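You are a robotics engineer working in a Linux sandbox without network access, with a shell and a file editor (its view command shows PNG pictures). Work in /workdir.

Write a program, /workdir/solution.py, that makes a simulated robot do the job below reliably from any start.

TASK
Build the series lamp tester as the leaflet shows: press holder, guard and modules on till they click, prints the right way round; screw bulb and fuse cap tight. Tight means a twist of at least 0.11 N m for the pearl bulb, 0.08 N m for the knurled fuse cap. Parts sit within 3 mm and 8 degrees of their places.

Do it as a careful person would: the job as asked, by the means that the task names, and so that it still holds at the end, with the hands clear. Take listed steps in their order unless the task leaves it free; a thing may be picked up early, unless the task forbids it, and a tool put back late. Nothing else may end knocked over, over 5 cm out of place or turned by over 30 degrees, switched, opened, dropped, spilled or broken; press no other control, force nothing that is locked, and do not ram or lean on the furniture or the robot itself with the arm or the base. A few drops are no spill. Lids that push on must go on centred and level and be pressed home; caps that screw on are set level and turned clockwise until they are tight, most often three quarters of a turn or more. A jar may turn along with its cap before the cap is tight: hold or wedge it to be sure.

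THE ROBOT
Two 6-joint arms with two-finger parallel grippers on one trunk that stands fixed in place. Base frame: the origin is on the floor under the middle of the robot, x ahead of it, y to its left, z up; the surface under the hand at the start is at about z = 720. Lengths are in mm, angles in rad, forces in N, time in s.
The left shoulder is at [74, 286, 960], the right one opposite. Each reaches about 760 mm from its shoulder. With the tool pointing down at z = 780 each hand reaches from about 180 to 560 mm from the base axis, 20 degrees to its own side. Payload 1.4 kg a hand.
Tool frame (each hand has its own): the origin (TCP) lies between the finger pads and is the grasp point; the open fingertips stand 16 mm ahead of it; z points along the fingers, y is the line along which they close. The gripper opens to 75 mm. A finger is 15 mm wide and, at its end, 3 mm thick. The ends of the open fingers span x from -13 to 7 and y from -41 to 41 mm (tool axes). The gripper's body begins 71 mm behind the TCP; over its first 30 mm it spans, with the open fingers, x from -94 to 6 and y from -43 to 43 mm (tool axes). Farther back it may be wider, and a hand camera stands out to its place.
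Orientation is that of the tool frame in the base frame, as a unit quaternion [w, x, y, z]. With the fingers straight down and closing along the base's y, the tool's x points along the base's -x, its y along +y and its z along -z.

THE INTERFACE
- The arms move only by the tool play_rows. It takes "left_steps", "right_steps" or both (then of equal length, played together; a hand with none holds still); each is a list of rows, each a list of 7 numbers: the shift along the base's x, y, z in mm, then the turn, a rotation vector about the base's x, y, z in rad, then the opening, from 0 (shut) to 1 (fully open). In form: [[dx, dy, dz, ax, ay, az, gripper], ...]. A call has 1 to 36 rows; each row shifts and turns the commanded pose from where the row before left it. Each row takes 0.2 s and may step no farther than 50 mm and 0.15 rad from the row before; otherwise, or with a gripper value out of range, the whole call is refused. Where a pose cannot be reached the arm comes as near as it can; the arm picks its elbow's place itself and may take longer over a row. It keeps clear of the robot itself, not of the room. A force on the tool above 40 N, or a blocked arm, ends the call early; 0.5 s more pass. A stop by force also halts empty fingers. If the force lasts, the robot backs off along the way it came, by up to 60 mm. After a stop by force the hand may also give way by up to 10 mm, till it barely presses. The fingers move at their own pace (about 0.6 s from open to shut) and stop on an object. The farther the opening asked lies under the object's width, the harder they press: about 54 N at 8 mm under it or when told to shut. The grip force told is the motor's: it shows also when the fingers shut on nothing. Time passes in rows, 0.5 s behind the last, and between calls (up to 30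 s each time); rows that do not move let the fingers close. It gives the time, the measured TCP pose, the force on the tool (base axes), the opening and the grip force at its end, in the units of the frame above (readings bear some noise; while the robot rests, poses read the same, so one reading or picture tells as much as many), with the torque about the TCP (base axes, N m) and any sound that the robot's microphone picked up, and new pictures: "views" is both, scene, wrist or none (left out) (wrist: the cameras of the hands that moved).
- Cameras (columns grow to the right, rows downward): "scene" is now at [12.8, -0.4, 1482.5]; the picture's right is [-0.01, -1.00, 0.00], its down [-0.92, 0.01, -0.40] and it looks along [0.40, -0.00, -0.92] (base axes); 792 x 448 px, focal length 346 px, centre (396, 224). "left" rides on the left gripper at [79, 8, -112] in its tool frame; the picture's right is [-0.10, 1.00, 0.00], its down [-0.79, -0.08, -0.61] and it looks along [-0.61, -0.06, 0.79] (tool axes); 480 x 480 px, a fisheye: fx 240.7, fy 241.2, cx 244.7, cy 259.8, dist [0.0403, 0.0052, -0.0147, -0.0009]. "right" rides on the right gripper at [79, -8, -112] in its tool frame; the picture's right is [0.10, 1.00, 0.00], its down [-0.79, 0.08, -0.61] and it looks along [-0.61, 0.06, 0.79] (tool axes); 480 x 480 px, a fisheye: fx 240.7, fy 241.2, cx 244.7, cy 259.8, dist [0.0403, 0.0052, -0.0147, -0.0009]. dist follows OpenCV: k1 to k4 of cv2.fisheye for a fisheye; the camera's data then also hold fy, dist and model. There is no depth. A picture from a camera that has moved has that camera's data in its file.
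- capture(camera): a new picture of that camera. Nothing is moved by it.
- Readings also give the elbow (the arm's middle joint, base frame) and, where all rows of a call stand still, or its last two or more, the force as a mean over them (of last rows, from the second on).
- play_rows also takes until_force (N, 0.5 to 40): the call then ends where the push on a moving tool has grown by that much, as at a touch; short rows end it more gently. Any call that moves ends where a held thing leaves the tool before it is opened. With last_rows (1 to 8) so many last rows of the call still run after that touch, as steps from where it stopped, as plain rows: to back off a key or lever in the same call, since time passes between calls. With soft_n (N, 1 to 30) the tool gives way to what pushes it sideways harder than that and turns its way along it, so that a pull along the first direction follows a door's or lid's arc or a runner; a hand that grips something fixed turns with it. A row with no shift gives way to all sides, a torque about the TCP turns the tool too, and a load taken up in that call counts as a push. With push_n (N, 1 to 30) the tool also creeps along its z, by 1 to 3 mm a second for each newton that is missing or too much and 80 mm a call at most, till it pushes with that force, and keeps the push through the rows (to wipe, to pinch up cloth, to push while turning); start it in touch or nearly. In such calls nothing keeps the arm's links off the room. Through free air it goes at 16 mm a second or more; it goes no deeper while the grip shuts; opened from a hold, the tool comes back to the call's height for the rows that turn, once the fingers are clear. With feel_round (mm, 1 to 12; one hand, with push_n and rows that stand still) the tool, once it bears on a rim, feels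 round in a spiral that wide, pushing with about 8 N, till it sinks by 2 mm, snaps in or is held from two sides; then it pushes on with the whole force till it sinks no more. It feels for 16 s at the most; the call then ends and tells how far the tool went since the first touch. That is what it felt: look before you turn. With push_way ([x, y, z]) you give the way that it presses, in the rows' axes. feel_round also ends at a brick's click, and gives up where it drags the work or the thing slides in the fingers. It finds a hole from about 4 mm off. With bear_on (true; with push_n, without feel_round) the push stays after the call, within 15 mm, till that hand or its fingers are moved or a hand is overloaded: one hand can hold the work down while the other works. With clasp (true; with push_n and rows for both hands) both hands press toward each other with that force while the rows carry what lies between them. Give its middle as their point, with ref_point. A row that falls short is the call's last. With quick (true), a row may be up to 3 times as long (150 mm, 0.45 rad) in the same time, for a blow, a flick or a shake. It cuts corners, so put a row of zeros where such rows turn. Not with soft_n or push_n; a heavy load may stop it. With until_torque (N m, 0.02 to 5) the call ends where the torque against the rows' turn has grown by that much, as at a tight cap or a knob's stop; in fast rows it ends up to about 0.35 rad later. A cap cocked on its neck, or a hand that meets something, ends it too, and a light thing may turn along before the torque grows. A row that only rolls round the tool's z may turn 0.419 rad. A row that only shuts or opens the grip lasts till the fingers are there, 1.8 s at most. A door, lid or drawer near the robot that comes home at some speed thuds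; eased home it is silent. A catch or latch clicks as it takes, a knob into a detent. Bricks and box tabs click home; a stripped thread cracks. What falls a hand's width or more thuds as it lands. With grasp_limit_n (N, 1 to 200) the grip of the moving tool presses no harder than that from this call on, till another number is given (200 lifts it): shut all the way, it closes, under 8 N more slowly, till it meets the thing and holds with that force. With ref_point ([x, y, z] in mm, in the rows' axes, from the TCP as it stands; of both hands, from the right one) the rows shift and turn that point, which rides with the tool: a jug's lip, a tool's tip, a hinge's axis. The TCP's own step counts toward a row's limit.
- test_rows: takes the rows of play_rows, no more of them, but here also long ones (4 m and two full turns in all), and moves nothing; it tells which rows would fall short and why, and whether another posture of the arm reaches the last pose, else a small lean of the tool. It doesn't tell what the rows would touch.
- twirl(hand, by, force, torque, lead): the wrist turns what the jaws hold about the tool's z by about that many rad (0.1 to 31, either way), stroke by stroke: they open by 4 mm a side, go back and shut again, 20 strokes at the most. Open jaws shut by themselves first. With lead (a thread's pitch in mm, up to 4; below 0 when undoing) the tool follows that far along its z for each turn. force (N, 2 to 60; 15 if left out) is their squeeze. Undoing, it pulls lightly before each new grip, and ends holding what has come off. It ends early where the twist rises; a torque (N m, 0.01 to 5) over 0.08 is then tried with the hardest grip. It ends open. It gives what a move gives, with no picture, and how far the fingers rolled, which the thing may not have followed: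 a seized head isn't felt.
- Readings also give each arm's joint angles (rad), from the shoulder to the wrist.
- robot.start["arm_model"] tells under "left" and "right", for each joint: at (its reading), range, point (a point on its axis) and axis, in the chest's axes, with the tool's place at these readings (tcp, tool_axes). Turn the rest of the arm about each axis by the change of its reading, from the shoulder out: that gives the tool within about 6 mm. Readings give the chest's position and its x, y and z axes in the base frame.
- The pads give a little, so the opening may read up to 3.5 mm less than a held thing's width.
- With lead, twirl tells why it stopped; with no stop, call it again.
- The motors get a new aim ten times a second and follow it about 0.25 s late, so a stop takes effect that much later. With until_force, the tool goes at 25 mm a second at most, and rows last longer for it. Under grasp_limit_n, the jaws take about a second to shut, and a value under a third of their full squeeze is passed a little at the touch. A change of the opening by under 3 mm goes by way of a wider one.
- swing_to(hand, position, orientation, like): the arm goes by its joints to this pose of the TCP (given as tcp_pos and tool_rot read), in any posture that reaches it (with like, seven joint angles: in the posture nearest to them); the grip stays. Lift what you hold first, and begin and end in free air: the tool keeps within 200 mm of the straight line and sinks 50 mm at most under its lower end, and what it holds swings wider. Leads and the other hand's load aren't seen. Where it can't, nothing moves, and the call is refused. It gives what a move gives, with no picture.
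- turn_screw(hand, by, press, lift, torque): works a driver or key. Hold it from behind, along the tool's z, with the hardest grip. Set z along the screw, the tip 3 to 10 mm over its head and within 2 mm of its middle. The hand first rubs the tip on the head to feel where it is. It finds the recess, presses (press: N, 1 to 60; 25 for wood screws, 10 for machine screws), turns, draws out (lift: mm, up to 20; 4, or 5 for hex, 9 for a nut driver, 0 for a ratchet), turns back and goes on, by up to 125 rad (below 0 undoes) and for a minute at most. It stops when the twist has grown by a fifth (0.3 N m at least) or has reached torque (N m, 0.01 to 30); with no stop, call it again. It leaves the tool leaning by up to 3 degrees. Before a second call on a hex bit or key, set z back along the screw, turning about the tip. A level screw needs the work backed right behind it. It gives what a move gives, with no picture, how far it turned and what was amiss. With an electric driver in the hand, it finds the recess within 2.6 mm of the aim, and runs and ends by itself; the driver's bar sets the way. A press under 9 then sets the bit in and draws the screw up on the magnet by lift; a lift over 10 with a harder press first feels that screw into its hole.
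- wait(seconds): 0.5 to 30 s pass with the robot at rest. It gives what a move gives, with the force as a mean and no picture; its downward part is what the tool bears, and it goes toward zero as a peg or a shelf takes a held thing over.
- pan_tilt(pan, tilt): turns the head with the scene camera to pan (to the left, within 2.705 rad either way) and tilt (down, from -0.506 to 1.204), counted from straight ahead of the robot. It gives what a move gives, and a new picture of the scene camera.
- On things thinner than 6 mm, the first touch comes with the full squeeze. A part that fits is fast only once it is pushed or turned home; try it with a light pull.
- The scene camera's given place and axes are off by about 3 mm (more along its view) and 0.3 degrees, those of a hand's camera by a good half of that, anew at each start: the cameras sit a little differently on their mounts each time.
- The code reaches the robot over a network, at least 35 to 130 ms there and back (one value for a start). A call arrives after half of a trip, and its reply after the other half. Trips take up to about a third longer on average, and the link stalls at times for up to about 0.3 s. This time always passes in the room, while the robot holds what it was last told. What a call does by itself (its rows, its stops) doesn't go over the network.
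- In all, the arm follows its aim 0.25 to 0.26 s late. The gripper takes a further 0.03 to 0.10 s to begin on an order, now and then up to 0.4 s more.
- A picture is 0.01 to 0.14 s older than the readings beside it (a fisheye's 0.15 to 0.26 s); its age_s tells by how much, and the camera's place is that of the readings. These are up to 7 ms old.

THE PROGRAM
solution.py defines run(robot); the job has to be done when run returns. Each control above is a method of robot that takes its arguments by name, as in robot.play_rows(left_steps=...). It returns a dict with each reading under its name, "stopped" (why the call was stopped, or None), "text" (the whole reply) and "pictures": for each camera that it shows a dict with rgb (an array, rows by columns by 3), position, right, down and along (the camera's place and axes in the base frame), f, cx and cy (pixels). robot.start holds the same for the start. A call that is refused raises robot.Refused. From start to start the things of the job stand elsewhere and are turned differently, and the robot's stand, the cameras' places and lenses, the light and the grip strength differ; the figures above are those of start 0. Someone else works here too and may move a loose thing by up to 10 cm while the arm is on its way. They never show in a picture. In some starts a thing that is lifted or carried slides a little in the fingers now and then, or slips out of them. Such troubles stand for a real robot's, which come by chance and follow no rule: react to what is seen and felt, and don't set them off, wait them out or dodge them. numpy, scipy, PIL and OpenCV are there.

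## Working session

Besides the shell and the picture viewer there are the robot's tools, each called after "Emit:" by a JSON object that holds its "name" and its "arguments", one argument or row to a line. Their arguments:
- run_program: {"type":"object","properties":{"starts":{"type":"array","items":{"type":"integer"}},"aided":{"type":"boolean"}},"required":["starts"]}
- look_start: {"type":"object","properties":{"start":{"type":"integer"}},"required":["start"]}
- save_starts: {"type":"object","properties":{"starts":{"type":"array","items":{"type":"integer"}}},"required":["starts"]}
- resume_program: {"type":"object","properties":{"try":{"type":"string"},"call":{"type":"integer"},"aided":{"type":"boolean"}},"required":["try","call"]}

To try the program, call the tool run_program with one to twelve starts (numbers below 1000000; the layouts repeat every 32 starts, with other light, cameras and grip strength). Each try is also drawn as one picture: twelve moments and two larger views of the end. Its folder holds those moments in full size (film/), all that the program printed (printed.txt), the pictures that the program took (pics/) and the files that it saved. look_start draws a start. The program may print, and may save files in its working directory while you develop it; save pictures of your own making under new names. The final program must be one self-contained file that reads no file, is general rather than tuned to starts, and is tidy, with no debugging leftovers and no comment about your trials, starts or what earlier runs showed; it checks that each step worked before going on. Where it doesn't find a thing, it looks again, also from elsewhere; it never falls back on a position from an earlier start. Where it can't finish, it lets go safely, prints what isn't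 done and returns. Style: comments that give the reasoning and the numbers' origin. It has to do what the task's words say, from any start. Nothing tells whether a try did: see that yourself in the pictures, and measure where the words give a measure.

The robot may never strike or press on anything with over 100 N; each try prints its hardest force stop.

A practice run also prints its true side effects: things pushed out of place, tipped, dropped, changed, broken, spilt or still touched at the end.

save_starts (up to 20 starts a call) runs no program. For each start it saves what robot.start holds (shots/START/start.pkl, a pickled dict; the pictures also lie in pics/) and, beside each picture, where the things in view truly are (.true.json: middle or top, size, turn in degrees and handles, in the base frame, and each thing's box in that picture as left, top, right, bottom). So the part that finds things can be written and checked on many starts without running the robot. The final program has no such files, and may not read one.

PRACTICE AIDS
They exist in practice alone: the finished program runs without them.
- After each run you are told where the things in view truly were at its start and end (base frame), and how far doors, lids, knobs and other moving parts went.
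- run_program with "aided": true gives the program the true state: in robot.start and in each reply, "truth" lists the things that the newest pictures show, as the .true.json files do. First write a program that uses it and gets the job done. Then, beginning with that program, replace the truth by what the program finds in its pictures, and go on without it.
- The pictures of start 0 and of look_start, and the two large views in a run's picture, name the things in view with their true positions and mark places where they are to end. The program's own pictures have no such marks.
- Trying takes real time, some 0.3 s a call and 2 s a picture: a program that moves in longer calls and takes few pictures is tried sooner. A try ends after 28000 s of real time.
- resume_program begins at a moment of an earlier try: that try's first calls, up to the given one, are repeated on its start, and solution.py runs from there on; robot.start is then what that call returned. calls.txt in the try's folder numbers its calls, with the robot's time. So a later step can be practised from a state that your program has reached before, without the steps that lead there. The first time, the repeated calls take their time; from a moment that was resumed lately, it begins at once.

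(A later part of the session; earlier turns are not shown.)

```bash
cd /workdir; cat src/p0_head.py src/p1_shapes.py src/p2_kit.py
```

```text
"""Builds the series lamp tester with two soft arms and their hand cameras.

The arms' readings are off by millimetres and degrees, while the parts fit with half a
millimetre of play.  So everything is measured in the hands' pictures, by fitting the edges of
simple solids, and a part is always measured against the case in one and the same picture.

Lengths are in mm, angles in rad; a pose is a 4 x 4 matrix in the base frame unless told otherwise.
"""
import copy
import itertools
from contextlib import suppress
from dataclasses import dataclass, field, replace
from functools import cached_property, lru_cache

import cv2
import numpy as np
from scipy import ndimage
from scipy.linalg import block_diag
from scipy.spatial.transform import Rotation


class Trouble(Exception):
    """A step did not go as planned; the job looks again and makes a new plan."""


# ---------------------------------------------------------------------------------- geometry

X, Y, Z = np.eye(3)
DOWN = np.diag([-1., 1, -1])        # the tool straight down, its camera on the robot's side


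def rot(vector):
    return cv2.Rodrigues(np.asarray(vector, float))[0]


def pose(place=(0, 0, 0), axes=np.eye(3)):
    T = np.eye(4)
    T[:3, :3], T[:3, 3] = axes, place
    return T


def turn(vector):
    return pose(axes=rot(vector))


def inv(T):
    return pose(-T[:3, :3].T @ T[:3, 3], T[:3, :3].T)


def carry(T, points):
    return np.asarray(points, float) @ T[:3, :3].T + T[:3, 3]


def up(T, height):
    return pose(Z * height) @ T


def gap(A, B):
    """The shift and the rotation vector that take pose B to pose A."""
    return np.r_[A[:3, 3] - B[:3, 3], Rotation.from_matrix(A[:3, :3] @ B[:3, :3].T).as_rotvec()]


def nudge(T, step):
    """Undoes gap: T shifted, and turned about its own origin."""
    return pose(T[:3, 3] + step[:3], rot(step[3:6]) @ T[:3, :3])


def alike(A, B, shift, angle):
    return np.all(abs(A[:3, 3] - B[:3, 3]) < shift) and np.all(abs(gap(A, B)[3:]) < angle)


def yaw_of(T):
    return np.arctan2(T[1, 0], T[0, 0])


def upright(T):
    return T[2, 2] > .98


def unit(v):
    return v / (np.linalg.norm(v, axis=-1, keepdims=True) + 1e-12)


def tool(place, yaw=0., tilt=0.):
    """A tool pose whose fingers lean away from the robot by tilt."""
    return pose(place, rot(Z * yaw) @ rot(-Y * tilt) @ DOWN)


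# -------------------------------------------------------------------------------- kinematics

# Taken from the robot's arm model.  With all joints at zero the upper arm stands upright, the
# forearm is level and the tool points down.  Each link leads from one joint to the next.
SIDE = {'left': 1, 'right': -1}
JOINT_AXES = np.array([Z, Y, Y, Y, X, Z])
LINKS = np.array([[20, 0, 0], [0, 0, 264], [245, 0, 60], [0, 0, -74], [0, 0, 0], [-44, 0, -166.3]])
JOINT_LOW = np.array([-2.4, -1.5, -1.2, -3.0, -1.45, -1.98])
JOINT_HIGH = np.array([2.4, 2.0, 1.4, -0.07, 1.45, 1.98])


def shoulder(hand):
    return np.array([60., 300 * SIDE[hand], 960])


def chain(hand, joints):
    """The tool's pose, and each joint's place and axis."""
    place, axes, places, turns = shoulder(hand), np.eye(3), [], []
    for axis, link, angle in zip(JOINT_AXES, LINKS, joints):
        places.append(place)
        turns.append(axes @ axis)
        axes = axes @ rot(axis * angle)
        place = place + axes @ link
    return pose(place, axes @ DOWN), np.array(places), np.array(turns)


def forward(hand, joints):
    return chain(hand, joints)[0]


def jacobian(hand, joints):
    T, places, axes = chain(hand, joints)
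    return np.vstack([np.cross(axes, T[:3, 3] - places).T, axes.T])


def inverse(hand, T):
    """The joints (elbow up) for a pose or an array of poses; NaN where it is out of reach."""
    R = T[..., :3, :3] @ DOWN
    wrist = T[..., :3, 3] - R @ LINKS[5] - shoulder(hand)
    swing = np.arctan2(wrist[..., 1], wrist[..., 0])
    cos, sin = np.cos(swing)[..., None], np.sin(swing)[..., None]
    ahead, aside = cos * R[..., 0, :] + sin * R[..., 1, :], cos * R[..., 1, :] - sin * R[..., 0, :]
    pitch = np.arctan2(ahead[..., 2], R[..., 2, 2])
    out = np.hypot(wrist[..., 0], wrist[..., 1]) - LINKS[0, 0] - LINKS[3, 2] * np.sin(pitch)
    rise = wrist[..., 2] - LINKS[3, 2] * np.cos(pitch)
    upper, fore, span = LINKS[1, 2], np.linalg.norm(LINKS[2]), np.hypot(out, rise)
    with np.errstate(invalid='ignore'):
        lift = np.arccos((upper ** 2 + span ** 2 - fore ** 2) / (2 * upper * span))
        drop = np.arccos((fore ** 2 + span ** 2 - upper ** 2) / (2 * fore * span))
    lean = np.pi / 2 - np.arctan2(rise, out) - lift
    elbow = np.arctan2(LINKS[2, 2], LINKS[2, 0]) + lift + drop - np.pi / 2
    return np.stack([swing, lean, elbow, pitch - lean - elbow, np.arcsin(np.clip(-aside[..., 2], -1, 1)),
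                     np.arctan2(aside[..., 0], aside[..., 1])], -1)


# ------------------------------------------------------------------------------------ shapes

@lru_cache(None)
def outline(size, step):
    """Points round a circle (one size) or a rectangle (two), and their outward normals."""
    if len(size) == 1:
        count = max(12, int(np.pi * size[0] / step))
        angle = (np.arange(count) + .5) * 2 * np.pi / count
        normals = np.outer(np.cos(angle), X) + np.outer(np.sin(angle), Y)
        return normals * size[0] / 2, normals
    sides = []
    for out, along, (depth, length) in ((X, Y, size), (-X, Y, size), (Y, X, size[::-1]), (-Y, X, size[::-1])):
        reach = length / 2 - min(2, length / 4)                     # corners are blurred: keep off them
        row = np.outer(np.linspace(-reach, reach, max(2, int(length / step))), along)
        sides.append((row + out * depth / 2, 0 * row + out))
    return np.concatenate(sides, 1)


@dataclass
class Solid:
    """An upright box (two sizes) or cylinder (one size).  With no height it is a flat mark.

    rims tells which outlines show in pictures: t(op), b(ottom), s(ides); 'ball' makes it a ball.
    Its edges are rounded with the radius bevel.
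    """
    size: tuple
    low: float
    high: float
    colour: str
    rims: str = 'tbs'
    bevel: float = 0.
    frame: np.ndarray = field(default_factory=pose)

    def hull(self):
        """Points round the solid's top and bottom, whose convex hull it is."""
        ring = outline(self.size, self.size[0] / 6)[0]
        if len(self.size) == 2:
            ring = np.vstack([ring, [(i * self.size[0], j * self.size[1], 0) for i in (-.5, .5) for j in (-.5, .5)]])
        if self.rims == 'ball':
            rings = [ring * np.cos(a) + Z * (self.low + self.size[0] * (1 + np.sin(a)) / 2)
                     for a in np.linspace(-np.pi / 2, np.pi / 2, 9)]
        else:
            rings = [ring + Z * self.low, ring + Z * self.high]
        return carry(self.frame, np.vstack(rings))

    def distance(self, points):
        """About how far outside the solid the points lie; negative inside."""
        local = (points - self.frame[:3, 3]) @ self.frame[:3, :3]
        x, y, z = local[..., 0], local[..., 1], local[..., 2] - (self.low + self.high) / 2
        if self.rims == 'ball':
            return np.sqrt(x * x + y * y + z * z) - self.size[0] / 2
        beyond = [abs(z) - (self.high - self.low) / 2]
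        beyond += [np.hypot(x, y) - self.size[0] / 2] if len(self.size) == 1 else [abs(x) - self.size[0] / 2, abs(y) - self.size[1] / 2]
        if self.bevel:
            return np.sqrt(sum(np.maximum(b + self.bevel, 0) ** 2 for b in beyond)) - self.bevel
        return np.max(beyond, 0)

    def edges(self, eye, step):
        """The silhouette seen from eye: runs of points, each with its tangent and a direction out of the solid."""
        eye = carry(inv(self.frame), eye)
        size = tuple(length - 2 * self.bevel for length in self.size)       # the core that the bevel is wrapped round
        low, high, radius = self.low + self.bevel, self.high - self.bevel, size[0] / 2
        ring, normals = outline(size, step)
        found = []
        if self.rims == 'ball':
            middle = Z * (low + radius)
            toward, near = unit(eye - middle), radius / np.linalg.norm(eye - middle)
            across = unit(np.cross(toward, [0, 1, .01]))
            normals = normals[:, :2] @ [across, np.cross(toward, across)]
            found.append((middle + radius * (near * toward + np.sqrt(1 - near ** 2) * normals),
                          np.cross(toward, normals), normals))
        elif self.low == self.high:
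            if eye[2] > high:
                found.append((ring + Z * high, np.cross(Z, normals), normals))
        else:
            facing = np.sum((eye - ring) * normals, 1) > 0
            for rim, height, out in (('t', high, Z), ('b', low, -Z)):
                if rim in self.rims:
                    pick = facing != ((eye - Z * height) @ out > 0)
                    found.append((ring[pick] + Z * height, np.cross(Z, normals[pick]), normals[pick] + out))
            if 's' in self.rims:
                if len(size) == 1:
                    half = np.arccos(min(1, radius / np.hypot(*eye[:2])))
                    corners = [radius * rot(Z * side * half) @ unit(eye * [1, 1, 0]) for side in (-1, 1)]
                else:
                    a, b = size[0] / 2, size[1] / 2
                    corners = [np.array([i * a, j * b, 0]) for i in (-1, 1) for j in (-1, 1)
                               if (i * eye[0] > a) != (j * eye[1] > b)]
                heights = np.arange(low + 1, high - .9, step)
                found += [(corner + np.outer(heights, Z), Z, unit(corner)) for corner in corners]
        runs = []
        for points, tangents, outward in found:
            across = unit(np.cross(tangents, points - eye))
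            across *= np.sign(np.sum(across * outward, -1, keepdims=True))
            run = np.stack(np.broadcast_arrays(points + self.bevel * across, tangents, across), 1) @ self.frame[:3, :3].T
            run[:, 0] += self.frame[:3, 3]
            runs.append(run)
        return runs


def mark(size, place, colour, turned=(0, 0, 0)):
    return Solid(size, 0, 0, colour, frame=pose(place, rot(turned)))


def placed(shape, T):
    """A shape is a list of solids; this one stands at pose T."""
    return [replace(solid, frame=T @ solid.frame) for solid in shape]


def hull(shape):
    return np.vstack([solid.hull() for solid in shape])


def distance(shape, points):
    nearest = np.full(points.shape[:-1], np.inf)
    for solid in shape:
        if solid.high > solid.low:
            nearest = np.minimum(nearest, solid.distance(points))
    return nearest


def hidden(shape, points, eye):
    """Which points the shape hides from the eye.  The red guard is an open cage and hides none."""
    rays = points[..., None, :] + unit(eye - points)[..., None, :] * 1.5 * 1.21 ** np.arange(24)[:, None]
    return (distance([solid for solid in shape if solid.colour != 'red'], rays) < -.05).any(-1)


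# ----------------------------------------------------------------------------------- the kit

# The kit's measures were taken from pictures of it.  A part's origin is the middle of its foot;
# the case's is the middle of its panel.  Both have x pointing away from whoever reads the print.
TABLE = 720.
PANEL = 770.
PAD_TOP = {'left pad': 744., 'right pad': 736.}


@dataclass(eq=False)
class Part:
    name: str
    shape: list
    seat: tuple             # its foot in the case's frame, when it is home
    mouth: float            # how high over the seat its foot stays if it misses the way in
    play: float             # how far off centre the mouth still takes it
    holds: tuple            # for each place to hold it: how low the fingertips may go from above, how high
    #                         from below, and its width there (along its x and y, or the diameter)
    squeeze: float = 200    # grip force; 200 is all there is
    hole: tuple = ()        # its hole in the panel
    light: tuple = ()       # points of its print that are lighter than those opposite them
    press: tuple = ()       # where fingertips may press it on: the height, and by how much they open less than its width
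    thread: tuple = ()      # pitch, turns to the stop, twist to stop at, grip force that slips at about twice that
    sunk: float = 0         # how deep it may stand in a hole of its pad
    over: float = 0         # how far it must come straight down to its mouth
    cocks: tuple = (.25,)   # tilts at which it may come to rest in its mouth
    ends_alike: bool = False

    @property
    def round(self):
        return len(self.shape[0].size) == 1

    @property
    def middle(self):
        return Z * max(solid.high for solid in self.shape) / 2

    @property
    def start(self):
        """How high over its seat its thread takes it."""
        return self.thread[0] * self.thread[1] if self.thread else 0

    @property
    def symmetry(self):
        """The turns about its own axis that make no difference to it."""
        count = 24 if self.round else 1 if self.light else 2
        return np.array([turn(Z * 2 * np.pi * k / count) for k in range(count)])

    @cached_property
    def rests(self):
        """The poses in which it can lie on a level surface with its middle over the origin; upright first."""
        points, found = hull(self.shape) - self.middle, {(0, 0, 1): pose()}
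        tilts = np.radians(np.arange(0, 360, 2))
        for axis in (Y,) if self.round else (Y, X):
            heights = np.array([-carry(turn(axis * tilt), points)[:, 2].min() for tilt in tilts])
            stable = heights == ndimage.minimum_filter(heights, 15, mode='wrap')
            for tilt, height in zip(tilts[stable], heights[stable]):
                if not self.round or tilt <= np.pi / (1 + self.ends_alike):
                    T = pose(Z * height) @ turn(axis * tilt) @ pose(-self.middle)
                    found.setdefault(tuple(T[2, :3].round(1)), T)
        return list(found.values())

    def stances(self, step, tumbled):
        """Its upright rest, or all its rests, at every yaw that makes a difference, step degrees apart."""
        return [turn(Z * np.radians(yaw)) @ rest for rest in self.rests[:None if tumbled else 1]
                for yaw in np.arange(0, 360 / (len(self.symmetry) if abs(rest[2, 2]) > .99 else 1), step)]


PARTS = [
    Part('voltmeter',
         [Solid((29.1, 43.7), .9, 22, 'dark', 'bs'), Solid((35.7, 49.8), 22, 33.6, 'dark', bevel=.7),
          mark((24, 44.5), (3, 0, 33.5), 'print')],
         seat=(30, -22, -22), mouth=22, play=1.0, holds=((25, 31, (36, 50)),), hole=(31, 45), cocks=(.25, .5),
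         light=((12, 12, 33.5), (12.5, 0, 33.5), (12, -12, 33.5)), press=(33, 10)),
    Part('switch',
         [Solid((26.2, 20.5), 1, 22, 'dark', 'bs'), Solid((31.8, 25.7), 21.8, 30.7, 'dark', bevel=.9),
          mark((21.9, 15.9), (-.4, 0, 32.9), 'green', Y * -.104)],
         seat=(-33, 2, -22), mouth=22, play=1.0, holds=((25, 30, (32, 26)),), hole=(28, 22), cocks=(.25, .5),
         light=((-6.8, 3, 32.2), (-6.8, -3, 32.2), (6, 0, 33.6), (7.5, 0, 33.7)), press=(30.7, 6)),
    Part('outlet',
         [Solid((22.4, 43.5), 1, 22, 'dark', 'bs'), Solid((28.8, 49.8), 21.3, 30.2, 'white', bevel=.5),
          mark((6.1, 7), (0, 8.3, 30.3), 'dark'), mark((6.1, 7), (0, -8.3, 30.3), 'dark')],
         seat=(-33, -66, -22), mouth=22, play=1.0, holds=((25, 29, (29, 50)),), hole=(24, 45), cocks=(.25, .5),
         press=(30.2, 10)),
    Part('fuse',
         [Solid((6,), 5.8, 25.6, 'beige', ''), Solid((6,), 0, 32, 'metal')],
         seat=(33, -88, -12), mouth=22, play=.8, holds=((24, 30, (6,)),), sunk=13, ends_alike=True),
    Part('fuse cap',
         [Solid((17.2,), 0, 3, 'dark', 'bs'), Solid((21.8,), 2.2, 21.5, 'dark', bevel=3.1)],
         seat=(33, -88, 4), mouth=16, play=1.3, holds=((8, 19, (22,)),), thread=(1.6, 3, .13, 28)),
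    Part('lamp holder',
         [Solid((34,), 0, 18, 'white', 'bs'), Solid((57.6,), 18.1, 24.7, 'white', bevel=1.4),
          Solid((48.8,), 23.4, 31.6, 'white', 'ts', 1), Solid((39.5,), 28, 58.2, 'white', 'ts', 1.6),
          mark((27.9,), (0, 0, 57.4), 'brass')],
         seat=(12, 68, -18), mouth=17, play=1.1, holds=((39, 52, (40,)), (14, 28, (57.6,))), hole=(35,),
         press=(58, 9), cocks=(.25, .45)),
    Part('bulb',
         [Solid((26.2,), 3.4, 20, 'metal', 'bs'), Solid((10,), 0, 3.4, 'metal', ''), Solid((33,), 27, 40, 'white', ''),
          Solid((44.6,), 30.2, 74.8, 'white', 'ball')],
         seat=(12, 68, 16), mouth=24, play=1.3, holds=((42, 62, (44,)),), squeeze=20, thread=(3.6, 2.5, .17, 14),
         sunk=21, cocks=(.25, .55, .85)),
    Part('guard',
         [Solid((54.4,), .2, 10, 'red', 'bs'), Solid((54.7,), 42.2, 51, 'red', 'bs'),
          Solid((54.6,), 74.7, 88.2, 'red'), mark((15.8,), (0, 0, 100.2), 'red')],
         seat=(12, 68, 5), mouth=8, play=1.2, holds=((73, 52, (54,)),), squeeze=35, press=(101, 46), over=78),
]

CASE = [Solid((130, 230), -24, 0, 'cream', 't'), Solid((126, 226), TABLE - PANEL, -24, 'dark', ''),
        mark((130, 230), (0, 0, 0), 'cream')]
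FUSE_TUBE = Solid((12.7,), 1, 10, 'dark', 'ts', frame=pose((33, -88, 0)))
PAD = [Solid((184, 164), -24, 0, 'pink', ''), mark((181, 161), (0, 0, 0), 'pink')]
PAD_HOLE = mark((28,), (-45, -41, 0), 'dark')       # in the left pad; it looks much like the fuse cap
# An A3 card that leans back; its origin is the middle of its lower edge.
LEAFLET = [Solid((297, 420), -120, 0, 'white', '', frame=turn(-Y * 1.1) @ pose(X * 148.5)),
           Solid((297, 420), 0, 0, 'white', '', frame=turn(-Y * 1.1) @ pose(X * 148.5))]
```

```bash
cd /workdir; cat src/p3_see.py src/p4_rig.py
```

```text
# ---------------------------------------------------------------------------------- pictures

# Where a colour meets its surroundings, this mix of red, green and blue falls from inside to
# outside.  The other colours may be lighter or darker than what is behind them.
TONES = {'dark': (-1 / 3, -1 / 3, -1 / 3), 'print': (1 / 3, 1 / 3, 1 / 3), 'red': (1, -.6, -.4),
         'pink': (1, -.8, -.2), 'green': (-.5, 1, -.2), 'brass': (0, -.3, -.7)}
# A finger's corners in the tool's frame, y counted from its pad.
FINGER = np.array([(7, 0, 16), (7, 3, 16), (-4, 0, 16), (-4, 3, 16), (8, 24, -52),
                   (12, 24, -72), (12, 0, -72), (-62, 0, -72), (-62, 20, -72)], float)
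# Likewise the ends of its two edges that stand out best in the hand's own camera: the inner and the outer one.
FINGER_EDGES = np.array([[(-7, -.3, 12), (-32, .62, -17)], [(7, 2.65, 13), (7, 5.66, -4)]])


def mount(hand):
    """The hand camera's pose in the tool's frame, as the robot gives it."""
    side = SIDE[hand]
    axes = [[-.0975 * side, -.7871, -.609], [.9952, -.0771 * side, -.0597 * side], [0, -.612, .7908]]
    return pose((79.2, 7.7 * side, -112.3), Rotation.from_matrix(axes).as_matrix())


def sample(image, pixels, how=cv2.INTER_LINEAR):
    flat = pixels.reshape(-1, 2).astype(np.float32)
    grid = np.pad(flat, ((0, 1024 - len(flat) % 1024), (0, 0))).reshape(-1, 1024, 2)    # remap wants rows
    found = cv2.remap(image, grid, None, how).reshape((-1,) + image.shape[2:])
    return found[:len(flat)].reshape(pixels.shape[:-1] + image.shape[2:])


def spread(image, size):
    return cv2.dilate(image.astype(np.uint8), np.ones((size, size), np.uint8))


class View:
    """A picture of a hand's fisheye, with the joint readings at which it was taken."""

    def __init__(self, picture, hand, joints, opening, rig):
        self.lens, self.hand, self.joints = picture, hand, joints
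        self.rgb = cv2.GaussianBlur(picture['rgb'].astype(np.float32), (0, 0), .6)
        self.camera = rig.camera(hand, joints)
        self.free = np.zeros(self.rgb.shape[:2], np.uint8)          # 1 where the room shows
        cv2.circle(self.free, (int(picture['cx']), int(picture['cy'])), 262, 1, -1)     # the lens's circle
        self.free[:3] = self.free[:, :3] = self.free[:, -3:] = 0
        self.free[326:, 68:422] = 0                                 # the gripper's body
        for side in (-1, 1):
            finger = carry(self.camera @ inv(rig.mounts[hand]), (FINGER + Y * opening / 2) * [1, side, 1])
            self.free[self.silhouette(finger, 2)] = 0

    @cached_property
    def shades(self):
        """Logarithms of lightness, of red over green, and of blue over green."""
        red, green, blue = cv2.split(np.log(self.rgb + 6))
        return np.dstack([(red + green + blue) / 3, red - green, blue - green])

    def colours(self, table):
        """Masks of the kit's colours.  They are judged against the table's shade, which cancels the camera's cast."""
        light, red, blue = cv2.split(self.shades - table)
        pale, dark = (light > -.6) & (red < .3), (light < -.4) & (abs(red) < .35)
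        masks = {'dark': dark, 'white': pale, 'metal': red < .3, 'print': pale, 'red': red > .55,
                 'green': (red < -.1) | (light > 0), 'brass': dark | (blue < -.2), 'beige': (blue < .03) | dark,
                 'pink': (red > .25) & (red < .6) & (blue > -.02), 'cream': (red - blue > .12) & pale}
        return {name: spread(mask, 3) for name, mask in masks.items()}

    def stand_out(self, mask):
        """For the pixels under the mask: how much (0 to 1) they differ from the plain surface that most of them show."""
        v, u = np.array(np.nonzero(mask)) / 240 - 1
        terms = np.c_[u ** 0, u, v, u * u, u * v, v * v]            # the light changes slowly over the picture
        miss = shades = self.shades[mask] - np.median(self.shades[mask], 0)
        for scale in (2, 1.5, 1):
            weighed = terms / (1 + np.sum((miss / [.15, .04, .04] / scale) ** 2, 1, keepdims=True)) ** 2
            miss = shades - terms @ np.linalg.solve(weighed.T @ terms + np.eye(6), weighed.T @ shades)
        light, red, blue = miss.T
        # Grain tints a surface by 0.03 at most, and shadows darken it by up to 0.6.
        return np.clip(np.max([np.hypot(red, blue) / .035, light / .12, -light / .55], 0) - 1, 0, 1)

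    @cached_property
    def strokes(self):
        """For eight directions of the normal: how well (0 to 100) an edge like that passes by each pixel."""
        tones = (800 * np.log(self.rgb + 20)).astype(np.float32)
        slopes = [cv2.Sobel(tones, cv2.CV_32F, *order, scale=1 / 8) for order in ((1, 0), (0, 1))]
        strongest = np.hypot(*slopes).argmax(2)[..., None]
        dx, dy = (np.take_along_axis(slope, strongest, 2)[..., 0] for slope in slopes)
        # An edge rises by 3 % a pixel somewhere; grain stays under half of that.
        edge = (cv2.Canny(dx.astype(np.int16), dy.astype(np.int16), 14, 26, L2gradient=True) > 0) * self.free
        return np.array([cv2.GaussianBlur(spread(100 * edge * np.cos(np.arctan2(dy, dx) - k * np.pi / 8) ** 4, 3), (0, 0), .7)
                         for k in range(8)])

    @cached_property
    def busy(self):
        """Where edges lie so close together that no bare surface shows between them."""
        return cv2.morphologyEx((self.strokes.max(0) > 50).astype(np.uint8), cv2.MORPH_CLOSE, np.ones((19, 19), np.uint8))

    def project(self, points):
        local, lens = carry(inv(self.camera), points), self.lens
        radius = np.hypot(local[..., 0], local[..., 1]) + 1e-9
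        angle = np.arctan2(radius, local[..., 2])
        bent = angle * np.polyval(np.r_[lens['dist'][::-1], 1], np.minimum(angle ** 2, 2))
        return local[..., :2] * (bent / radius)[..., None] * [lens['f'], lens['fy']] + [lens['cx'], lens['cy']]

    def slopes(self, points):
        """How the points' pixels move with them: an array of 2 x 3 matrices."""
        return np.stack([self.project(points + .1 * axis) - self.project(points) for axis in (X, Y, Z)], -1) / .1

    def sees(self, pixels):
        return sample(self.free, pixels, cv2.INTER_NEAREST) > 0

    def silhouette(self, points, margin=0):
        mask = np.zeros_like(self.free)
        cv2.fillConvexPoly(mask, cv2.convexHull(np.round(self.project(points)).astype(np.int32)), 1)
        return spread(mask, 2 * margin + 1) > 0

    def without(self, shape, margin=3):
        """The same picture with this shape masked out."""
        view = copy.copy(self)
        for solid in shape:
            if solid.high > solid.low:
                view.free = view.free * ~self.silhouette(solid.hull(), margin)
        return view

    def edges(self, shape, T, scenery=(), spacing=3.):
        """The shape's edge points in sight: places, pixels, outward normals there, and colours."""
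        eye = carry(inv(T), self.camera[:3, 3])
        step = round(spacing * np.linalg.norm(eye) / self.lens['f'], 1)
        runs = [(run, solid.colour) for solid in shape for run in solid.edges(eye, step)]
        edges = np.concatenate([run for run, _ in runs] + [np.zeros((0, 3, 3))])
        colours = np.array([colour for run, colour in runs for _ in run])
        points = carry(T, edges[:, 0])
        pixels = self.project(points)
        along, out = (self.project(carry(T, edges[:, 0] + .1 * edges[:, k])) - pixels for k in (1, 2))
        normals = unit(along[:, ::-1] * [-1, 1])
        normals *= np.sign(np.sum(normals * out, 1))[:, None]
        keep = ~hidden(shape, edges[:, 0], eye) & ~hidden(scenery, points, self.camera[:3, 3])
        return points[keep], pixels[keep], normals[keep], colours[keep]

    def nearest_edges(self, pixels, normals, tones, reach):
        """For each point: how far along its normal the picture's edge lies, and its strength."""
        steps = np.arange(-reach - 1.5, reach + 1.51, .5)
        line = pixels[:, None] + normals[:, None] * steps[:, None]
        along = normals[:, None, ::-1] * [-1, 1]
        profile = sum(sample(self.rgb, line + k * along) for k in (-1, 0, 1)) / 3
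        fall = profile[:, :-4] - profile[:, 4:]
        fall = np.where(tones.any(1)[:, None], np.sum(fall * tones[:, None], 2), np.linalg.norm(fall, axis=2) / 1.7)
        before, here, after, steps = fall[:, :-2], fall[:, 1:-1], fall[:, 2:], steps[3:-3]
        peak = (here >= before) & (here > after) & (here > 0) & self.sees(line[:, 3:-3])
        merit = np.where(peak, np.sqrt(abs(here)) * np.exp(-.5 * (steps / reach) ** 2), 0)
        best = np.arange(len(pixels)), merit.argmax(1)
        a, b, c = before[best], here[best], after[best]
        return steps[best[1]] + .25 * (a - c) / np.minimum(a - 2 * b + c, -1e-6), np.where(merit[best] > 0, b, 0)


@dataclass
class Fit:
    pose: np.ndarray
    score: float = 0.       # the share of the shape's edge points that lie on an edge of the picture
    count: int = 0
    cov: np.ndarray = None


def doubt(sigmas, axes=np.eye(3)):
    """The covariance of a pose whose shifts and turns along these axes have such deviations."""
    both = np.kron(np.eye(2), axes)
    return both @ np.diag(np.square(sigmas)) @ both.T


def fit_fuse(view, shape, guess, cov, scenery):
    """The fuse has mirror ends and next to no edges, but nothing near it is as yellow as its body.

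    So the patch that the body should cover, less a blurred copy, is slid over the picture's yellowness.
    """
    body, eye = shape[0], view.camera[:3, 3]
    ring, normals = outline(body.size, .6)
    points = carry(guess, ring + Z * np.arange(body.low + .2, body.high, .4)[:, None, None])
    facing = np.maximum(0, np.sum(unit(eye - points) * (normals @ guess[:3, :3].T), -1))
    facing *= ~hidden(scenery, points, eye) & view.sees(view.project(points))
    if facing.sum() < 10:
        return Fit(guess)
    middle = np.average(points, (0, 1), facing[..., None] + 0 * points)
    centre, slope = view.project(middle), view.slopes(middle)
    patch = np.histogram2d(*(view.project(points) - centre).reshape(-1, 2).T[::-1], np.arange(-24.5, 25), weights=facing.ravel())[0]
    patch = ndimage.gaussian_filter(np.minimum(patch / np.median(patch[patch > 0]), 1), 1.2).astype(np.float32)
    patch -= ndimage.gaussian_filter(patch, 3)
    yellow = -sample(view.shades[..., 2], centre + grid(range(-34, 35), range(-34, 35))[..., 1::-1])
    likeness = cv2.resize(cv2.matchTemplate(yellow, patch, cv2.TM_CCORR) / np.sum(patch ** 2), None, fx=10, fy=10, interpolation=cv2.INTER_CUBIC)
    shifts = (grid(range(210), range(210))[..., 1::-1] - 104.5) / 10
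    J = np.c_[slope, np.cross(middle - guess[:3, 3], slope)]
    weight = np.linalg.inv(J @ cov @ J.T + .3 ** 2 * np.eye(2))
    best = np.unravel_index(np.where(np.sum(shifts @ weight * shifts, -1) < 4 ** 2, likeness, -1).argmax(), likeness.shape)
    # In the fingers or in its pad the body is yellower than its surroundings by 0.35 to 0.7.
    return Fit(nudge(guess, cov @ J.T @ weight @ shifts[best]), min(1, likeness[best] / .45), 50)


def robust_step(J, offsets, strength, reach, cov, strayed):
    """The change of some unknowns that best takes edge points by their offsets, and its covariance.

    The unknowns have strayed so far from a guess with covariance cov.  A clear edge is good to 0.7 pixels.
    """
    step, prior = np.zeros_like(strayed), np.linalg.inv(cov)
    for scale in np.geomspace(reach, max(.6, reach / 5), 6):        # outliers count less and less
        weights = np.clip(strength / 10, 0, 1) * (strength > 2) / (1 + ((offsets - J @ step) / scale) ** 2) ** 2 / .7 ** 2
        left = np.linalg.inv(J.T @ (J * weights[:, None]) + prior)
        step = left @ (J.T @ (weights * offsets) - prior @ strayed)
    return step, left


def fit(view, shape, guess, cov, reaches=(6, 4, 3, 2, 2), start=None, scenery=(), spacing=3):
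    """Moves the shape from guess, as far as cov makes likely, till its edges lie on the picture's.

    A seventh unknown tells by how many pixels blur makes light things seem to grow.
    """
    if shape[0].colour == 'beige':
        return fit_fuse(view, shape, guess, cov, scenery)
    T, bloom = guess if start is None else start, 0.
    prior = block_diag(cov, .3 ** 2)
    for reach in reaches:
        found = view.edges(shape, T, scenery, spacing)
        points, pixels, normals, colours = (values[view.sees(found[1])] for values in found)
        if len(points) < 8:
            return Fit(T)
        tones = np.array([TONES.get(colour, (0, 0, 0)) for colour in colours])
        offsets, strength = view.nearest_edges(pixels, normals, tones, reach)
        slope = np.einsum('ni,nij->nj', normals, view.slopes(points))
        J = np.c_[slope, np.cross(points - T[:3, 3], slope), (colours == 'print') * 1. - (colours == 'dark')]
        offsets -= J[:, 6] * bloom
        step, left = robust_step(J, offsets, strength, reach, prior, np.r_[gap(T, guess), bloom])
        T, bloom = nudge(T, step), bloom + step[6]
    on_edge = (abs(offsets - J @ step) < 1) & (strength > 3)
    return Fit(T, on_edge.mean(), len(points), left[:6, :6])


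def fit_mount(view, opening):
    """The camera's true pose on the tool, from where the open fingers' edges show.  It is some 1.5 mm off the given one."""
    view, found = copy.copy(view), np.zeros(4)          # its shift, and the pixels by which blur thins the fingers
    view.free = np.ones_like(view.free)
    sides = np.array([[1, 1, 1], [1, -1, 1]])[:, None, None]
    points = (np.linspace(FINGER_EDGES[:, 0], FINGER_EDGES[:, 1], 12, axis=1) + Y * opening / 2) * sides
    outward = np.array([-Y, Y])[:, None] * sides
    for reach in (8, 4, 2):
        view.camera = mount(view.hand) @ pose(found[:3])
        pixels = view.project(points)
        normals = unit(np.gradient(pixels, axis=2)[..., ::-1] * [-1, 1])
        normals *= np.sign(np.sum(normals * (view.project(points + outward) - pixels), -1, keepdims=True))
        pixels, normals = pixels.reshape(-1, 2), normals.reshape(-1, 2)
        offsets, strength = view.nearest_edges(pixels, normals, np.tile(TONES['dark'], (len(pixels), 1)), reach)
        slope = np.einsum('ni,nij->nj', normals, view.slopes(points.reshape(-1, 3))) @ view.camera[:3, :3]
        J = -np.c_[slope, np.ones(len(slope))]
        found += robust_step(J, offsets + found[3], strength, reach, np.diag([2, 2, 2, .3]) ** 2, found)[0]
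    return mount(view.hand) @ pose(found[:3])


def best_fit(view, shape, guess, cov, starts, scenery=(), spacing=3):
    """A fit from the most promising of several starting poses."""
    rough = max((fit(view, shape, guess, cov, (9, 6, 3), start, scenery, spacing) for start in starts),
                key=lambda found: found.score * min(found.count, 20))
    return fit(view, shape, guess, cov, (3, 2, 2), rough.pose, scenery)


def grid(xs, ys, z=0.):
    return np.stack(np.meshgrid(xs, ys, [z], indexing='ij'), -1)[:, :, 0].astype(float)


# ------------------------------------------------------------------------------- calibration

LANDMARKS = ('case', 'left pad', 'right pad', 'leaflet')


class Rig:
    """A Kalman filter over all that is unknown but steady.  Every picture of a landmark ties it together."""

    # An arm's errors: its six joints' offsets, its shoulder's shift and tilt, and its gripper's shift.
    # Their means and deviations were measured on the arms.
    USUAL = [0, .016, 0, 0, 0, 0, 0, 0, -5.8, .002, -.018, -.5, .4, -4.7]
    SPREAD = [.012, .012, .015, .045, .04, .045, 20, 8, 4, .003, .006, .6, .6, 1.3]

    def __init__(self):
        self.mounts = {hand: mount(hand) for hand in SIDE}
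        self.state = np.r_[self.USUAL, self.USUAL, np.zeros(4 * len(LANDMARKS))]    # landmarks: place and yaw
        self.cov = np.eye(len(self.state))
        for hand in SIDE:
            # The errors cancel at the TCP to some 1.5 mm when the hand is straight ahead of its shoulder.
            joints, span = inverse(hand, tool((430, 300 * SIDE[hand], 920))), self.span(hand)
            J = self.slope(lambda rig: rig.tool(hand, joints)[:3, 3], span)[:, span]
            self.cov[np.ix_(span, span)] = np.linalg.inv(np.diag(np.power(self.SPREAD, -2.)) + J.T @ J / 1.5 ** 2)

    @staticmethod
    def span(name):
        if name in SIDE:
            return np.arange(14) + 14 * list(SIDE).index(name)
        return np.arange(4) + 28 + 4 * LANDMARKS.index(name)

    def slope(self, function, span):
        """How a function of the rig changes with this span of its state."""
        value, rig = function(self), copy.copy(self)
        slope = np.zeros((len(value), len(self.state)))
        for k in span:
            rig.state = self.state + 1e-4 * (np.arange(len(self.state)) == k)
            slope[:, k] = (function(rig) - value) / 1e-4
        return slope

    def errors(self, hand):
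        """The joints' offsets, and the poses that stand before and behind the ideal arm."""
        offsets, shift, tilt, gripper_shift = np.split(self.state[self.span(hand)], [6, 9, 11])
        return offsets, pose(shoulder(hand) + shift, rot([*tilt, 0])) @ pose(-shoulder(hand)), pose(gripper_shift)

    def tool(self, hand, joints):
        """Where the tool truly is at these readings."""
        offsets, before, behind = self.errors(hand)
        return before @ forward(hand, joints + offsets) @ behind

    def solve(self, hand, T):
        """The readings at which the tool truly is at a pose, or at each of an array of poses."""
        offsets, before, behind = self.errors(hand)
        return inverse(hand, inv(before) @ T @ inv(behind)) - offsets

    def camera(self, hand, joints):
        return self.tool(hand, joints) @ self.mounts[hand]

    def landmark(self, name):
        *place, yaw = self.state[self.span(name)]
        return pose(place, rot(Z * yaw))

    def put(self, name, T):
        """Forgets what was known of a landmark and takes T for a rough guess."""
        span = self.span(name)
        self.state[span] = *T[:3, 3], yaw_of(T)
        self.cov[span] = self.cov[:, span] = 0
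        self.cov[span, span] = np.square([20, 20, .3, .1])

    def age(self, hand):
        """Allows for change since the last picture: the arm sags by its posture, and the loose case creeps."""
        for span, sigmas in ((self.span(hand)[:6], .0006), (self.span('case'), [.3, .3, 0, .0015])):
            self.cov[span, span] += np.square(sigmas)

    def linearise(self, view, name, seen):
        """How far the landmark as seen from the camera lies from its place, and the slope of that."""
        def miss(rig):
            return gap(rig.camera(view.hand, view.joints) @ seen, rig.landmark(name))
        return miss(self), self.slope(miss, np.r_[self.span(view.hand), self.span(name)])

    def expect(self, view, name):
        """The covariance of where this view shows the landmark."""
        slope = self.linearise(view, name, inv(view.camera) @ self.landmark(name))[1]
        return slope @ self.cov @ slope.T + doubt([1.5, 1.5, 1.5, .005, .005, .006])

    def learn(self, view, name, found):
        # The gears have play; a pad's bevelled edges are less sure still.
        noise = found.cov + doubt([.7, .7, .7, .002, .002, .004]) * (1 if name == 'case' else 5)
        seen, before = inv(view.camera) @ found.pose, self.state
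        for _ in range(3):
            error, slope = self.linearise(view, name, seen)
            gain = self.cov @ slope.T @ np.linalg.inv(slope @ self.cov @ slope.T + noise)
            self.state = before - gain @ (error + slope @ (before - self.state))
        self.cov = self.cov - gain @ slope @ self.cov
        view.camera = self.camera(view.hand, view.joints)
```

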